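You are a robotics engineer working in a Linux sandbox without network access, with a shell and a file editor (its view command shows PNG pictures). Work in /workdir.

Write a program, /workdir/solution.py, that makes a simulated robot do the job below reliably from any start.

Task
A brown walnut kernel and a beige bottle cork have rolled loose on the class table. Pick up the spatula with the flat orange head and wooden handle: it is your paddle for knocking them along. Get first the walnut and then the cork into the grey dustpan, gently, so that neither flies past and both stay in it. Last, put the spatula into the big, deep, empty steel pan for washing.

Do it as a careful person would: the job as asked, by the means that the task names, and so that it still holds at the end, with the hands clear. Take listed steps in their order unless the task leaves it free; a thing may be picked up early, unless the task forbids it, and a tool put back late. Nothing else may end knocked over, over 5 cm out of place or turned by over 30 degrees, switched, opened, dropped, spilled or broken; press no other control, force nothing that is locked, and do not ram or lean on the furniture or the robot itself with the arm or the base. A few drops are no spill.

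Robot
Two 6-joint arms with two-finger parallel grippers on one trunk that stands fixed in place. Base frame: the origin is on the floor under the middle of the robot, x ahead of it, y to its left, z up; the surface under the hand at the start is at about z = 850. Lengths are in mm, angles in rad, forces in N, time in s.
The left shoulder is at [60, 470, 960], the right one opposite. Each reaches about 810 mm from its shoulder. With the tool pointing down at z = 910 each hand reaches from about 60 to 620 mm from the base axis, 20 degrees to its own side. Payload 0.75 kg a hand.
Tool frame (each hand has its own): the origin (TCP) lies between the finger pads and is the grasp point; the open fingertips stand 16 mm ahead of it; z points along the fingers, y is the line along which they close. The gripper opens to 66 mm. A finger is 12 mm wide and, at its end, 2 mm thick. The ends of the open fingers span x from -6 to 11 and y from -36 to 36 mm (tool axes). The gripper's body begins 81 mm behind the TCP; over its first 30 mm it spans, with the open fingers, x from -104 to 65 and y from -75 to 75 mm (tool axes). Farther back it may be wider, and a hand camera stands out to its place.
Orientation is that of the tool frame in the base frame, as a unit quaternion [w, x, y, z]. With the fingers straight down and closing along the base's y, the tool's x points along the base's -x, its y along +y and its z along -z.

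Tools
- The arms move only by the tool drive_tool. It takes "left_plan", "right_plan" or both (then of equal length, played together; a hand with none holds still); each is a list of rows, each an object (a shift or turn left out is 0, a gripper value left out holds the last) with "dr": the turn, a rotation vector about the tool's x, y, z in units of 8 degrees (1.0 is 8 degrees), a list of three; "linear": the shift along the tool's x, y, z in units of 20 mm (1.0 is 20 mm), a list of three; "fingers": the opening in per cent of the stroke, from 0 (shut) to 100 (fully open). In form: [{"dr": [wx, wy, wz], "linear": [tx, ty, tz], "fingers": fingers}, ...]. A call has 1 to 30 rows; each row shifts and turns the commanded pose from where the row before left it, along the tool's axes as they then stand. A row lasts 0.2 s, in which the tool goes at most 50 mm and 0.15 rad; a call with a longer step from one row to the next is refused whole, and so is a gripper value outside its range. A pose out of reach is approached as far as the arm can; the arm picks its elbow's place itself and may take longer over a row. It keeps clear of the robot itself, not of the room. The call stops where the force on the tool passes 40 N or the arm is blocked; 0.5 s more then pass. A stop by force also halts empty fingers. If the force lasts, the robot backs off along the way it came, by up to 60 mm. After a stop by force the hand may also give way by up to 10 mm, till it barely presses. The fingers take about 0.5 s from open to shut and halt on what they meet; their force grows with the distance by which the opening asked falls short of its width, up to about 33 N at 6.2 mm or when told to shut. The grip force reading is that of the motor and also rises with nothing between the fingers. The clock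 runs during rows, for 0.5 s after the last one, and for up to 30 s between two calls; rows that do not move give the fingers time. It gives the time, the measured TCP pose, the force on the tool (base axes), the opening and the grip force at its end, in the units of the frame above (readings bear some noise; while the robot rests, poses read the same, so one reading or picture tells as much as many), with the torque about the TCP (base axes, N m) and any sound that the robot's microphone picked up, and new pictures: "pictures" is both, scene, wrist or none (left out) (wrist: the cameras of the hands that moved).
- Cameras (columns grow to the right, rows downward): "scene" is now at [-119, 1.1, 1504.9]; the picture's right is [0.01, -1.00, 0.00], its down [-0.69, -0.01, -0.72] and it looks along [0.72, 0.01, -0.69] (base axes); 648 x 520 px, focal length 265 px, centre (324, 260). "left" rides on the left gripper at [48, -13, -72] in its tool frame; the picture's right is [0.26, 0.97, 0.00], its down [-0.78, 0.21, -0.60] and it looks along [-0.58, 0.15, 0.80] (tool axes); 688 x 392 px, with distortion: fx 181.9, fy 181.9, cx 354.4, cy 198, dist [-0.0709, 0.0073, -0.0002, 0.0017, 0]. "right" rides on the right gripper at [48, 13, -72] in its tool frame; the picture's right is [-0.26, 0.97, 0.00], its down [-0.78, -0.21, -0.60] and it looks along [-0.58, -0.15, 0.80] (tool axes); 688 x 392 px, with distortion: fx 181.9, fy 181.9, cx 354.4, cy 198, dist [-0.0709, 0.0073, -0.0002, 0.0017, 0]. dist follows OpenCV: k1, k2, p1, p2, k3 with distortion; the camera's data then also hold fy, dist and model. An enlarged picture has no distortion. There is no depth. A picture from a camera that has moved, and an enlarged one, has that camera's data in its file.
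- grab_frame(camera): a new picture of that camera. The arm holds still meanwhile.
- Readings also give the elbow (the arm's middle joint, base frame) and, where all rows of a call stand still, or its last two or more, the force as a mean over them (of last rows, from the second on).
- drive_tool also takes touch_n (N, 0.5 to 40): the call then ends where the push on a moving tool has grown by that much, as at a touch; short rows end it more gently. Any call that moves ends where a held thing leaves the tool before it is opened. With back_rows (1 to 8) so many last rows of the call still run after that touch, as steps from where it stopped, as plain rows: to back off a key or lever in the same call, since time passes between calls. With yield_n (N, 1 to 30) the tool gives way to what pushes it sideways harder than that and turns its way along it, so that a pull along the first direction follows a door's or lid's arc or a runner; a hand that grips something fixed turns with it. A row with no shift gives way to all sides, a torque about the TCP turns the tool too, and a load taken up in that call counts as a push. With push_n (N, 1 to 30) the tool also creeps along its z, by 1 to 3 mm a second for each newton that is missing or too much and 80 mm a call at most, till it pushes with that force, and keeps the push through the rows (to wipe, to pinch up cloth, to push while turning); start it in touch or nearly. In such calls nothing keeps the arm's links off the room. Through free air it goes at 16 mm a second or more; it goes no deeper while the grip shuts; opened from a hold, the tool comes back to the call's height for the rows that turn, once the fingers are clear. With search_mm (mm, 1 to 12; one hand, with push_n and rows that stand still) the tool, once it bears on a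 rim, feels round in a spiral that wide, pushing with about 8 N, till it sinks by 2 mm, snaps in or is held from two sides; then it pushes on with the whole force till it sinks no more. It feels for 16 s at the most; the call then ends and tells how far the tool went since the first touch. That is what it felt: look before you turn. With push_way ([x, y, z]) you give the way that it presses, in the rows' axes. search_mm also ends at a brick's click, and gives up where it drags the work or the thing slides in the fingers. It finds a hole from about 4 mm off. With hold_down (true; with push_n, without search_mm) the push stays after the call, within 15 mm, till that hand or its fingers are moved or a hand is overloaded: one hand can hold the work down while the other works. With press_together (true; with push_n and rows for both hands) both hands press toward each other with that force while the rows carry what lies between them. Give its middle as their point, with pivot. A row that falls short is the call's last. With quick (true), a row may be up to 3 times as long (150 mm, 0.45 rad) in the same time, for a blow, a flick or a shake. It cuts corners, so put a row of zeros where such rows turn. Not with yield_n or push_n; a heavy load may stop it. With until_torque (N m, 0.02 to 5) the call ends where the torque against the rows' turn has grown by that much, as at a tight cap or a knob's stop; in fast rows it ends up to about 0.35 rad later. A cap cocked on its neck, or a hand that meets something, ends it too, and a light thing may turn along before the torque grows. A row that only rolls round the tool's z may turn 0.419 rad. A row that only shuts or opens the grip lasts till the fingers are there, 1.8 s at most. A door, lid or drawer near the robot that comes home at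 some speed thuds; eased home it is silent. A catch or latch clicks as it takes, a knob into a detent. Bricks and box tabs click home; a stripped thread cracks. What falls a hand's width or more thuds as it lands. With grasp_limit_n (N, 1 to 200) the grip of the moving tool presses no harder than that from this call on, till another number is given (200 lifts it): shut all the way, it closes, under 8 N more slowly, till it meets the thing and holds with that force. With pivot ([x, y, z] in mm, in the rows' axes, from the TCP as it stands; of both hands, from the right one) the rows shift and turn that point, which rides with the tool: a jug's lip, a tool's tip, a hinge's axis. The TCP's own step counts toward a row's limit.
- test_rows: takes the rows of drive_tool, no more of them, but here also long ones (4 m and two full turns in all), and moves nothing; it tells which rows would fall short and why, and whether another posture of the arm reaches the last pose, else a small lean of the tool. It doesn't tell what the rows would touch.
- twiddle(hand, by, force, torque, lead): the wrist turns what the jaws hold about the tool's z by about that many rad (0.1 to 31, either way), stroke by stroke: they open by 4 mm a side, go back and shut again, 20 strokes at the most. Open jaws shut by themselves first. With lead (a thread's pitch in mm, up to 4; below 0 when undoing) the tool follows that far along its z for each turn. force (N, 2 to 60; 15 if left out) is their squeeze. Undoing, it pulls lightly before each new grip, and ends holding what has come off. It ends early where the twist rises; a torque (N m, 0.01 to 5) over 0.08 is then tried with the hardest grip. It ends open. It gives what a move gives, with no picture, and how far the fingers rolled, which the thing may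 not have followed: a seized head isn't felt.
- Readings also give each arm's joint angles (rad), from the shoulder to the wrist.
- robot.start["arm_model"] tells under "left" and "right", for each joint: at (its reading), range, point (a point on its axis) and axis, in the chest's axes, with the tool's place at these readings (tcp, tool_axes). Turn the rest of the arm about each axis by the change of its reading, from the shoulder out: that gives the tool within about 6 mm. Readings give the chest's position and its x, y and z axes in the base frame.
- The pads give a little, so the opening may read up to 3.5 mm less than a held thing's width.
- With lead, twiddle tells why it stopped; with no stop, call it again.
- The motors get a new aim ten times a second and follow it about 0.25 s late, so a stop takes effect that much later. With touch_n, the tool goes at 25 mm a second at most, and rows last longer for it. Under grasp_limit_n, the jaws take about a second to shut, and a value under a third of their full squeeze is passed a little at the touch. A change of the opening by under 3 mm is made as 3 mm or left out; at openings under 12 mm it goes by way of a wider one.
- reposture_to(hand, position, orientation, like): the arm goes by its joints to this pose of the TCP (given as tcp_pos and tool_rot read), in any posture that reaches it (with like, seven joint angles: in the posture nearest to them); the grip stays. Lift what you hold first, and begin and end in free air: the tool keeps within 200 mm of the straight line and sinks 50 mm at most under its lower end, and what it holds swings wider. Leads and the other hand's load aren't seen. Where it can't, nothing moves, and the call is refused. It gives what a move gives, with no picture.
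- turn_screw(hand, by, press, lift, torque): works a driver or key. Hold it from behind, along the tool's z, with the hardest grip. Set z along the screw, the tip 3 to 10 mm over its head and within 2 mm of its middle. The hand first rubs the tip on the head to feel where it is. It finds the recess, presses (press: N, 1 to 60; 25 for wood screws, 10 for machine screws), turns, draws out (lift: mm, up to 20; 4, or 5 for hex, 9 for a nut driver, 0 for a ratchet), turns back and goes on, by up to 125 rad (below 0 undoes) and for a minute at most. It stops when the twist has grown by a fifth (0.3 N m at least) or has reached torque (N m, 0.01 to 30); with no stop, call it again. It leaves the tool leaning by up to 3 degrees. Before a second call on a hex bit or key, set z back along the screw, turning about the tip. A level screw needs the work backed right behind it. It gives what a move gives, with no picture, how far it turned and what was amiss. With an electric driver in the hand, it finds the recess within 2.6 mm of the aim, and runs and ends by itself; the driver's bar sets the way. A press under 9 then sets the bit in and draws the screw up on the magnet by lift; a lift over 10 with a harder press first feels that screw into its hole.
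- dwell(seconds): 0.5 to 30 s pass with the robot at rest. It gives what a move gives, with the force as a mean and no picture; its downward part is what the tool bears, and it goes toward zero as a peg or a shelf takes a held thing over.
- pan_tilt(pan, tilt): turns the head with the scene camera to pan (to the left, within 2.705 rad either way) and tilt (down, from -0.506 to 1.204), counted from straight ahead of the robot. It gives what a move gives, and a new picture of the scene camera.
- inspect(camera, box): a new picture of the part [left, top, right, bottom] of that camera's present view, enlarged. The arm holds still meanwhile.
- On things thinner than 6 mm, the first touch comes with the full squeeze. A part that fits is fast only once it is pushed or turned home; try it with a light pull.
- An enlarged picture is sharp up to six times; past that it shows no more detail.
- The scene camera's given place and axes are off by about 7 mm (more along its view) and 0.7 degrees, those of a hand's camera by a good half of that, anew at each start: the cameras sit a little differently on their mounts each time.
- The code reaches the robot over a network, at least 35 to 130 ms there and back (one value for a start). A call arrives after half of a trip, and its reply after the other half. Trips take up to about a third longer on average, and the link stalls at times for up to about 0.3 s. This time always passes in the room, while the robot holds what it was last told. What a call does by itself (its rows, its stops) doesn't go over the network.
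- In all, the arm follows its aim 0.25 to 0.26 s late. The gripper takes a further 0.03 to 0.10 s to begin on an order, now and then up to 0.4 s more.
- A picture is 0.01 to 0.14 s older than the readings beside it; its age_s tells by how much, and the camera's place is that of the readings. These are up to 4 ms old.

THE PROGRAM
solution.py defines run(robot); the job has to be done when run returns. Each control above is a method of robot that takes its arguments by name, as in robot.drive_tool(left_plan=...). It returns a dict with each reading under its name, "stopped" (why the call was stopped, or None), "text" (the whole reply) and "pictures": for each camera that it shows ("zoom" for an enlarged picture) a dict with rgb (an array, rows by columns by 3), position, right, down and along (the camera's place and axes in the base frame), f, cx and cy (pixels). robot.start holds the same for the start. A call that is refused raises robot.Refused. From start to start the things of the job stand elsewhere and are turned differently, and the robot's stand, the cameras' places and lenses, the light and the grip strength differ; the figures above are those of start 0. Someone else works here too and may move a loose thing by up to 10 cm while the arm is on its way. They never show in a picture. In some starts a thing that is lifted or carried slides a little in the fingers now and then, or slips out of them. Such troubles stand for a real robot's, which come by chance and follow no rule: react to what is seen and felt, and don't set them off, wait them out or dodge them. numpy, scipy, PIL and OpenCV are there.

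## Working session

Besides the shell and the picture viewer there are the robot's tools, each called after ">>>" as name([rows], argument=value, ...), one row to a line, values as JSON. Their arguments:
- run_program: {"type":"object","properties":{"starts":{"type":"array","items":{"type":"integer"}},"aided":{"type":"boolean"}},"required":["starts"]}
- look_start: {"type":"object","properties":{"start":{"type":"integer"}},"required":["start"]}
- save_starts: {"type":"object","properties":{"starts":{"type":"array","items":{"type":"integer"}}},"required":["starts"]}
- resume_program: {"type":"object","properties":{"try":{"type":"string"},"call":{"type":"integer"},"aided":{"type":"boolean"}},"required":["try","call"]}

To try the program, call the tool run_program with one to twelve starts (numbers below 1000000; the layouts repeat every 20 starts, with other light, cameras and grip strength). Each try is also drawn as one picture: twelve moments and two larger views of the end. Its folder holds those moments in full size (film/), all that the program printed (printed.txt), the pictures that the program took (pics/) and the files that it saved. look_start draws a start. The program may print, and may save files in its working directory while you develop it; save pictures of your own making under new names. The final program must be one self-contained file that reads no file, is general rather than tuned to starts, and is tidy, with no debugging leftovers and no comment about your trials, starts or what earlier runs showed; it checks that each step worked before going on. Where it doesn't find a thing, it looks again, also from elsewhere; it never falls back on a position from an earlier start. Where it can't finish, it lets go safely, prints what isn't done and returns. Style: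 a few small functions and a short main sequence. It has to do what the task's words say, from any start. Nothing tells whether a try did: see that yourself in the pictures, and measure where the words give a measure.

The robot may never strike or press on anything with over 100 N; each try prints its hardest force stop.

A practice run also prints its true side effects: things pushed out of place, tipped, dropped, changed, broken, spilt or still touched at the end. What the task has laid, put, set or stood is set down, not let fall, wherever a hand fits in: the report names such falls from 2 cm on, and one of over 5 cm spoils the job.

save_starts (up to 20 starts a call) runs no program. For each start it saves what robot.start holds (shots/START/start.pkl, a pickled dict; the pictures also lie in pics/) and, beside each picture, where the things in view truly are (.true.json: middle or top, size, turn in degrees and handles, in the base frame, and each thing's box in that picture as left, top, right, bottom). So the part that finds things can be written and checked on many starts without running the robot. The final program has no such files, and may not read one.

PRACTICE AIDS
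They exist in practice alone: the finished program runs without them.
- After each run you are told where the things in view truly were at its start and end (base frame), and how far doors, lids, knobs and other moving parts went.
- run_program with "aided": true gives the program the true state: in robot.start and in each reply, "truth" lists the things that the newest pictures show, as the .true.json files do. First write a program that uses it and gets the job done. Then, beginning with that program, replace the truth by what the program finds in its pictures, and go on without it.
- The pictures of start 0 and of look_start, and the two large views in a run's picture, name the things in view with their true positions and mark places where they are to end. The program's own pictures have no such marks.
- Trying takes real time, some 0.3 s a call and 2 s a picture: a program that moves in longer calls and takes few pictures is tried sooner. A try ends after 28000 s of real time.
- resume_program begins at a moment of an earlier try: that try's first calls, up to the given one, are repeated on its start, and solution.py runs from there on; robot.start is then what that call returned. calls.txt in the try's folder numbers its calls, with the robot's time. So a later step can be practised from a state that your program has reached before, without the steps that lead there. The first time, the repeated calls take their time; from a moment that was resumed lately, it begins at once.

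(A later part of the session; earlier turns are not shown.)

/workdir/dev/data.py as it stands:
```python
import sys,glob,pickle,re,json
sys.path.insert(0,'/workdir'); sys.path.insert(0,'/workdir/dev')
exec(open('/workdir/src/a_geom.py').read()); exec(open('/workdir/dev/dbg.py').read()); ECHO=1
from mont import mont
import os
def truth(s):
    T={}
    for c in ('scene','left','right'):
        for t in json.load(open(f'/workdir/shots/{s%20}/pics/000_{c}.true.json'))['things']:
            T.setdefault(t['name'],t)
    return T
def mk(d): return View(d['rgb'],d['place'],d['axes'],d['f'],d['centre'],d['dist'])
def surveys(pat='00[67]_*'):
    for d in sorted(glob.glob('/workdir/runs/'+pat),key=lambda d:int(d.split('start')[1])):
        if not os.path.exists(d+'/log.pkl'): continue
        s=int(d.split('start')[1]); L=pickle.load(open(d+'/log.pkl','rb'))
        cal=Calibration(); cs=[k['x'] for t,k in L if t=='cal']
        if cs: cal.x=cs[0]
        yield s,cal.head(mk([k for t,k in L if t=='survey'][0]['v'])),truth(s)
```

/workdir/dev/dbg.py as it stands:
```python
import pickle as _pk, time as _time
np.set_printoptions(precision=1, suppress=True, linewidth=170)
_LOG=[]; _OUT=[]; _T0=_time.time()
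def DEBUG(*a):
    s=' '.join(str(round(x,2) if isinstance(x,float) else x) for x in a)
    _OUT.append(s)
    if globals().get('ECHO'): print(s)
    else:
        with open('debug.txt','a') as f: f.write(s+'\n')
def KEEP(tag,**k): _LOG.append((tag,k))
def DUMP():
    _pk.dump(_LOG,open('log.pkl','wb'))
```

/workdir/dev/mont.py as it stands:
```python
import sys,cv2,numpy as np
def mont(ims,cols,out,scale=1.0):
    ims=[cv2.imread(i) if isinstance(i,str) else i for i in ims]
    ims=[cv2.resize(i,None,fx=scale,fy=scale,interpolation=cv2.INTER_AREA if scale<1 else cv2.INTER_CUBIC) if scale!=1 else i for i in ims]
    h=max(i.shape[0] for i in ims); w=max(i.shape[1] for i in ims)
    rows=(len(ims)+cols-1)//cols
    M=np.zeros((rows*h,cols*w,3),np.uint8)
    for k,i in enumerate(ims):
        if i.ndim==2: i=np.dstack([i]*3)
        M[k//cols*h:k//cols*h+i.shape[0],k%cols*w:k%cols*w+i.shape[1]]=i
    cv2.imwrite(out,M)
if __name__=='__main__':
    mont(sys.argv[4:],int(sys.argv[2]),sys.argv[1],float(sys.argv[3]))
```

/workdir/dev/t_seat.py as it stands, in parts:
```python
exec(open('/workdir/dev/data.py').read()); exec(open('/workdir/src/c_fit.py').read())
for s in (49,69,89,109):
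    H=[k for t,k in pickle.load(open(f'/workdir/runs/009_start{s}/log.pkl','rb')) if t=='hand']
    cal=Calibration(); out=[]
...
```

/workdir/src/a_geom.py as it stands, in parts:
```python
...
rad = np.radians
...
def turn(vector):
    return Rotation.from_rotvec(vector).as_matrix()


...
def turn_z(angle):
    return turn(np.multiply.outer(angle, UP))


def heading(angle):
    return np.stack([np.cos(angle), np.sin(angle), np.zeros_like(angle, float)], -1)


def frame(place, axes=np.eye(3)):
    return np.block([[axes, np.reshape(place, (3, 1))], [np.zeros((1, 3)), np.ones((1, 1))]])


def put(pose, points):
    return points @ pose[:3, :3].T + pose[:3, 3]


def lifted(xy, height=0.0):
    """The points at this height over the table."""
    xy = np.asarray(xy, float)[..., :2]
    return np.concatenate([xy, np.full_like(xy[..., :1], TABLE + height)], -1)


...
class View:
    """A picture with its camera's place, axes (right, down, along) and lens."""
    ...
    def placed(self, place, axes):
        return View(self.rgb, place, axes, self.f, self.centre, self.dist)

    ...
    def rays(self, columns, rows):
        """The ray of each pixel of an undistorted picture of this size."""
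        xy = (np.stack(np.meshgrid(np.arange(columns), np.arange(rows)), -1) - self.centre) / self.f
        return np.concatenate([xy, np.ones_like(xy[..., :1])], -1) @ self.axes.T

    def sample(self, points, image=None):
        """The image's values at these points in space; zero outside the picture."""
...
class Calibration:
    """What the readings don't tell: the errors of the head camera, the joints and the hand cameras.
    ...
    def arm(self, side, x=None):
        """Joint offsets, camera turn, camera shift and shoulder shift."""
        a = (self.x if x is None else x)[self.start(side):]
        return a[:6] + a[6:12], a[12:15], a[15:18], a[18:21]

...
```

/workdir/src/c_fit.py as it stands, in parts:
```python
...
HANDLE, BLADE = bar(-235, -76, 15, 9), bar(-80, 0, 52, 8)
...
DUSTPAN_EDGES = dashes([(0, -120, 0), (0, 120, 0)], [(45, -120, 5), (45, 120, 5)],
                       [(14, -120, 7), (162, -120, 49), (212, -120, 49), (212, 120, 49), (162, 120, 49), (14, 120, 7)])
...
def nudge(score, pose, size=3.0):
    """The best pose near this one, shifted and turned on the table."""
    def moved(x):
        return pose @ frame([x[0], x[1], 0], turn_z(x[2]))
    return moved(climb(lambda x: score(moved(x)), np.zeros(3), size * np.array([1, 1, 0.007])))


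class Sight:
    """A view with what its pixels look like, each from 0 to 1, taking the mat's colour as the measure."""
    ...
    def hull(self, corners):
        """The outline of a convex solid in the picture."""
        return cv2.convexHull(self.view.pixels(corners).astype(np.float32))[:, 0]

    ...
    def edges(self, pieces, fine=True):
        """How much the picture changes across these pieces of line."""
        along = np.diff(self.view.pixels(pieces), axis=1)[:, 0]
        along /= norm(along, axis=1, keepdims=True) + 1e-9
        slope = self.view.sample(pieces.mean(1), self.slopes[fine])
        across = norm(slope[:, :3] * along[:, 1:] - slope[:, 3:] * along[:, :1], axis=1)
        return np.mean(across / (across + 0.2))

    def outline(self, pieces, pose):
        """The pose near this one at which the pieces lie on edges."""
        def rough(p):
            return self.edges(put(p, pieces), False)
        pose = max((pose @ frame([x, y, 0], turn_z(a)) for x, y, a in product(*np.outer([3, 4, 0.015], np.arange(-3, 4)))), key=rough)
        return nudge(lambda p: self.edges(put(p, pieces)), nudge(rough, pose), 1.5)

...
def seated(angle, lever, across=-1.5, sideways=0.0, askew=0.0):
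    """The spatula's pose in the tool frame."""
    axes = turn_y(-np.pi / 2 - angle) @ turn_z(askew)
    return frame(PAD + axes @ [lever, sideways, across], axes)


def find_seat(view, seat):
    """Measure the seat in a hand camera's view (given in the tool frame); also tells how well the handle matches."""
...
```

```bash
cd /workdir && cat > /tmp/v5.py <<'E'
exec(open('/workdir/dev/data.py').read()); exec(open('/workdir/src/c_fit.py').read())
ims=[]
for s,idx in ((49,(0,1)),(69,(3,)),(89,(4,)),(109,(4,))):
    H=[k for t,k in pickle.load(open(f'/workdir/runs/009_start{s}/log.pkl','rb')) if t=='hand' and k['tag2'] in('shut','down','hover','after')]
    cal=Calibration()
    for i in idx:
        k=H[i]; cal.x=k['x']; m=mk(k['v']); off,tilt,shift,base=cal.arm('left'); view=m.placed(m.place+shift,turn(tilt)@m.axes)
        x,q=find_seat(view,np.array([rad(47),190,-1.5,0,0])); print(x,shift)
        st = View(None, view.place, view.axes, 260, np.array([200.0, 330])); st.rgb = view.sample(view.place + st.rays(400, 480)); si=Sight(st)
        im=st.rgb[...,::-1].copy()
        for b in (HANDLE,BLADE): cv2.polylines(im,[si.hull(put(seated(*x),b)).round().astype(np.int32)],True,(0,255,0),1)
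        ims.append((im,(np.dstack([si.dark*0.5,si.brown,si.head])*255).astype(np.uint8)))
mont([a for a,b in ims]+[b for a,b in ims],5,'v/a.png',0.9)
E
python3 /tmp/v5.py
```

```text
[  0.8 195.7  -5.4   0.2  -0. ] [-3.7  2.2  0.8]
[  0.8 194.4  -4.2  -0.   -0. ] [-3.7  2.2  0.7]
[  0.8 174.6  -9.9   2.5  -0. ] [-0.7  0.2  4.5]
[  1.1 146.6 -21.    9.6  -0.2] [-2.5 -3.6 -0.5]
[  0.8 182.9   0.2  -1.7  -0. ] [-2.2  4.2  3.9]
```

View /workdir/v/a.png

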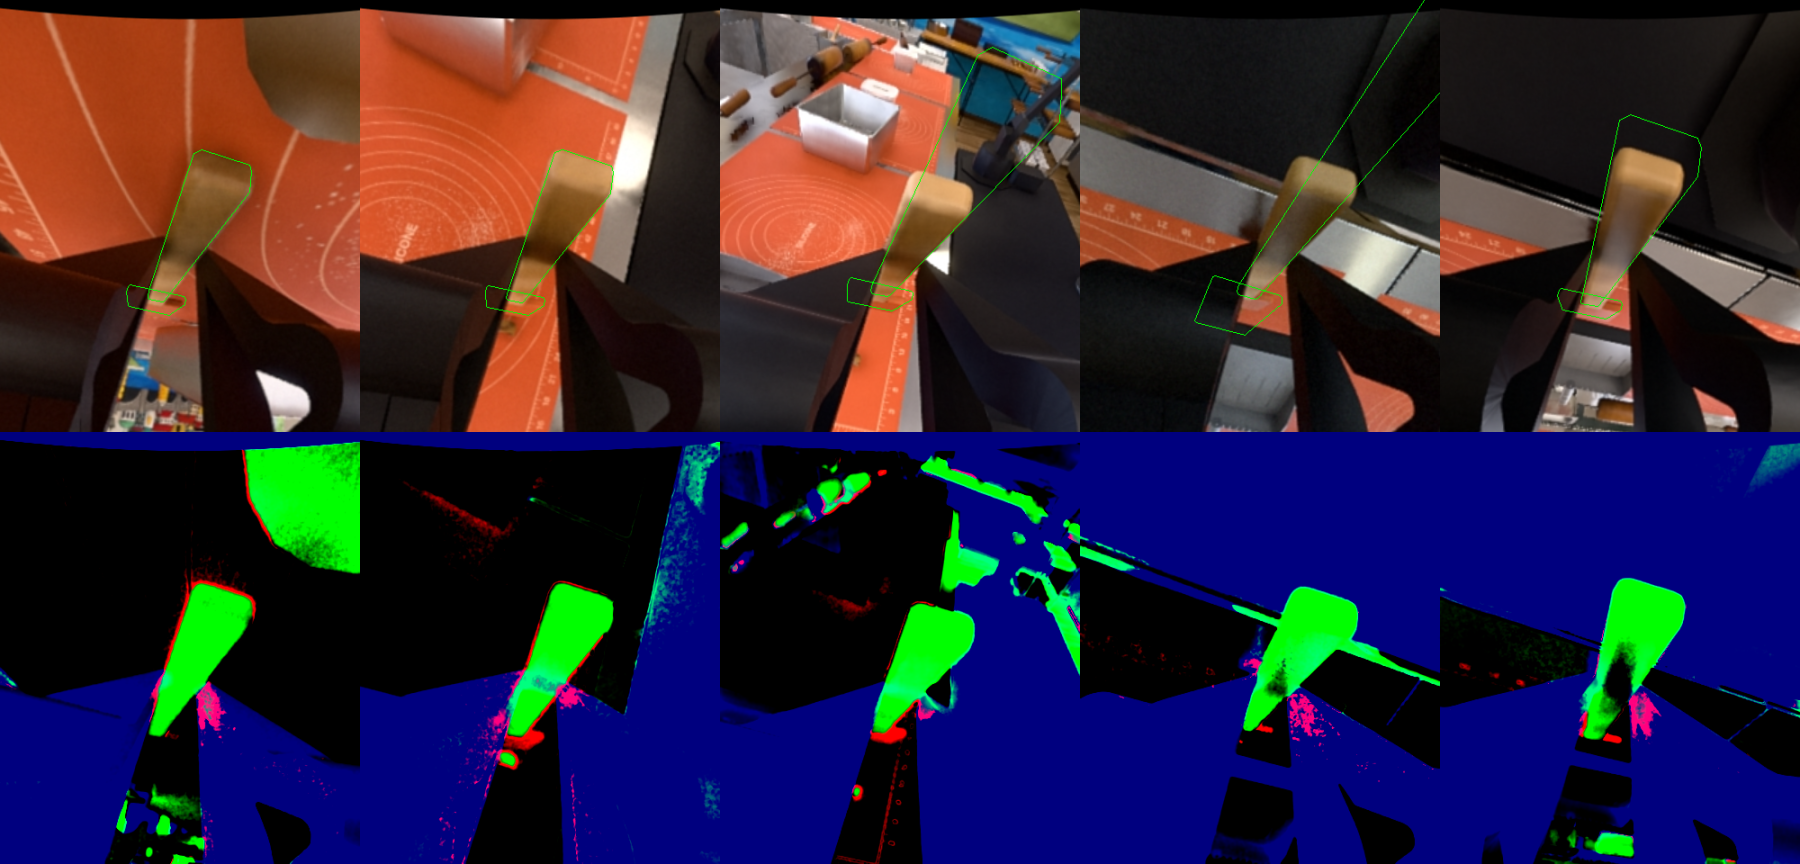

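```bash
cd /workdir && cat > /tmp/v6.py <<'E'
exec(open('/workdir/dev/data.py').read()); exec(open('/workdir/src/c_fit.py').read())
ims=[]
for s in (49,69,89,109):
    A=[k for t,k in pickle.load(open(f'runs/009_start{s}/log.pkl','rb')) if t=='look']
    P=None; out=[]
    for k in A:
        if not k['tag2'].startswith('lip'):
            P=None
            if out: print(s,' '.join(out)); out=[]
            continue
        si=Sight(mk(k['v'])); t=k['T']['dustpan']; c=np.array(t['centre'])+171.5*heading(rad(t['yaw']))
        if P is None: P=si.outline(DUSTPAN_EDGES,frame(lifted(c),turn_z(rad(t['yaw']+180)))); P0=P; c0=c
        else: P=nudge(lambda p: si.edges(put(p,DUSTPAN_EDGES)),nudge(lambda p: si.edges(put(p,DUSTPAN_EDGES),False),P,4),1.5)
        out.append('%s:%.1f/%.0f(%.2f)'%(k['tag2'][3:],(P-P0)[0,3],(c-c0)[0],si.edges(put(P,DUSTPAN_EDGES))))
        if k['tag2']=='lip-20': ims.append(k['v']['rgb'][...,::-1])
mont(ims,4,'v/a.png',0.6)
E
python3 /tmp/v6.py
```

```text
49 -45:0.0/0(0.28) -32:-0.2/0(0.28) -26:-0.0/0(0.29) -20:-0.2/0(0.30) -14:0.5/-0(0.31) -8:1.0/1(0.37) -2:1.1/1(0.35) +6:1.6/1(0.36) +16:1.8/2(0.48) +30:2.3/2(0.47) +50:7.1/7(0.49) +70:15.8/15(0.50)
49 -45:0.0/0(0.26) -32:-0.7/0(0.23) -26:-1.0/0(0.25) -20:-1.0/0(0.26) -14:-0.9/0(0.30) -8:-0.2/0(0.32) -2:-0.7/0(0.34) +6:-0.8/0(0.37) +16:-0.3/1(0.46) +30:-0.2/1(0.48) +50:-0.0/1(0.54) +70:-0.1/1(0.57)
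69 -45:0.0/0(0.28) -32:-0.2/0(0.30) -26:0.5/0(0.30) -20:0.3/0(0.30) -14:-0.1/0(0.31) -8:0.0/0(0.31) -2:0.1/0(0.33) +6:0.1/0(0.36) +16:0.0/0(0.41) +30:0.3/0(0.49) +50:0.3/0(0.61) +70:-0.0/0(0.63)
89 -45:0.0/0(0.30) -32:-0.5/0(0.30) -26:-0.6/0(0.33) -20:-0.4/-0(0.33) -14:-0.7/-0(0.37) -8:-0.4/-0(0.40) -2:-0.6/-0(0.43) +6:-0.7/-0(0.46) +16:-0.5/-0(0.56) +30:0.0/0(0.52) +50:7.5/8(0.50) +70:16.0/16(0.53)
89 -45:0.0/0(0.24) -32:-1.1/0(0.27) -26:-0.9/0(0.28) -20:3.6/3(0.27) -14:8.2/7(0.31) -8:12.3/13(0.30) -2:17.1/18(0.32) +6:23.6/24(0.33) +16:33.9/33(0.32) +30:29.7/45(0.30) +50:38.9/64(0.34) +70:36.5/82(0.25)
109 -45:0.0/0(0.37) -32:0.1/0(0.41) -26:2.4/2(0.43) -20:8.3/8(0.43) -14:13.5/13(0.44) -8:18.4/19(0.46) -2:22.6/23(0.47) +6:30.8/31(0.49) +16:29.4/41(0.37) +30:32.2/57(0.35) +50:23.4/73(0.42) +70:33.0/94(0.37)
109 -45:0.0/0(0.44) -32:0.1/0(0.53) -26:-0.1/0(0.55) -20:2.7/3(0.53) -14:6.7/7(0.56) -8:10.2/11(0.55) -2:14.4/14(0.52) +6:21.9/22(0.51) +16:30.5/30(0.52) +30:41.2/41(0.49) +50:44.8/59(0.34) +70:62.7/77(0.27)
```

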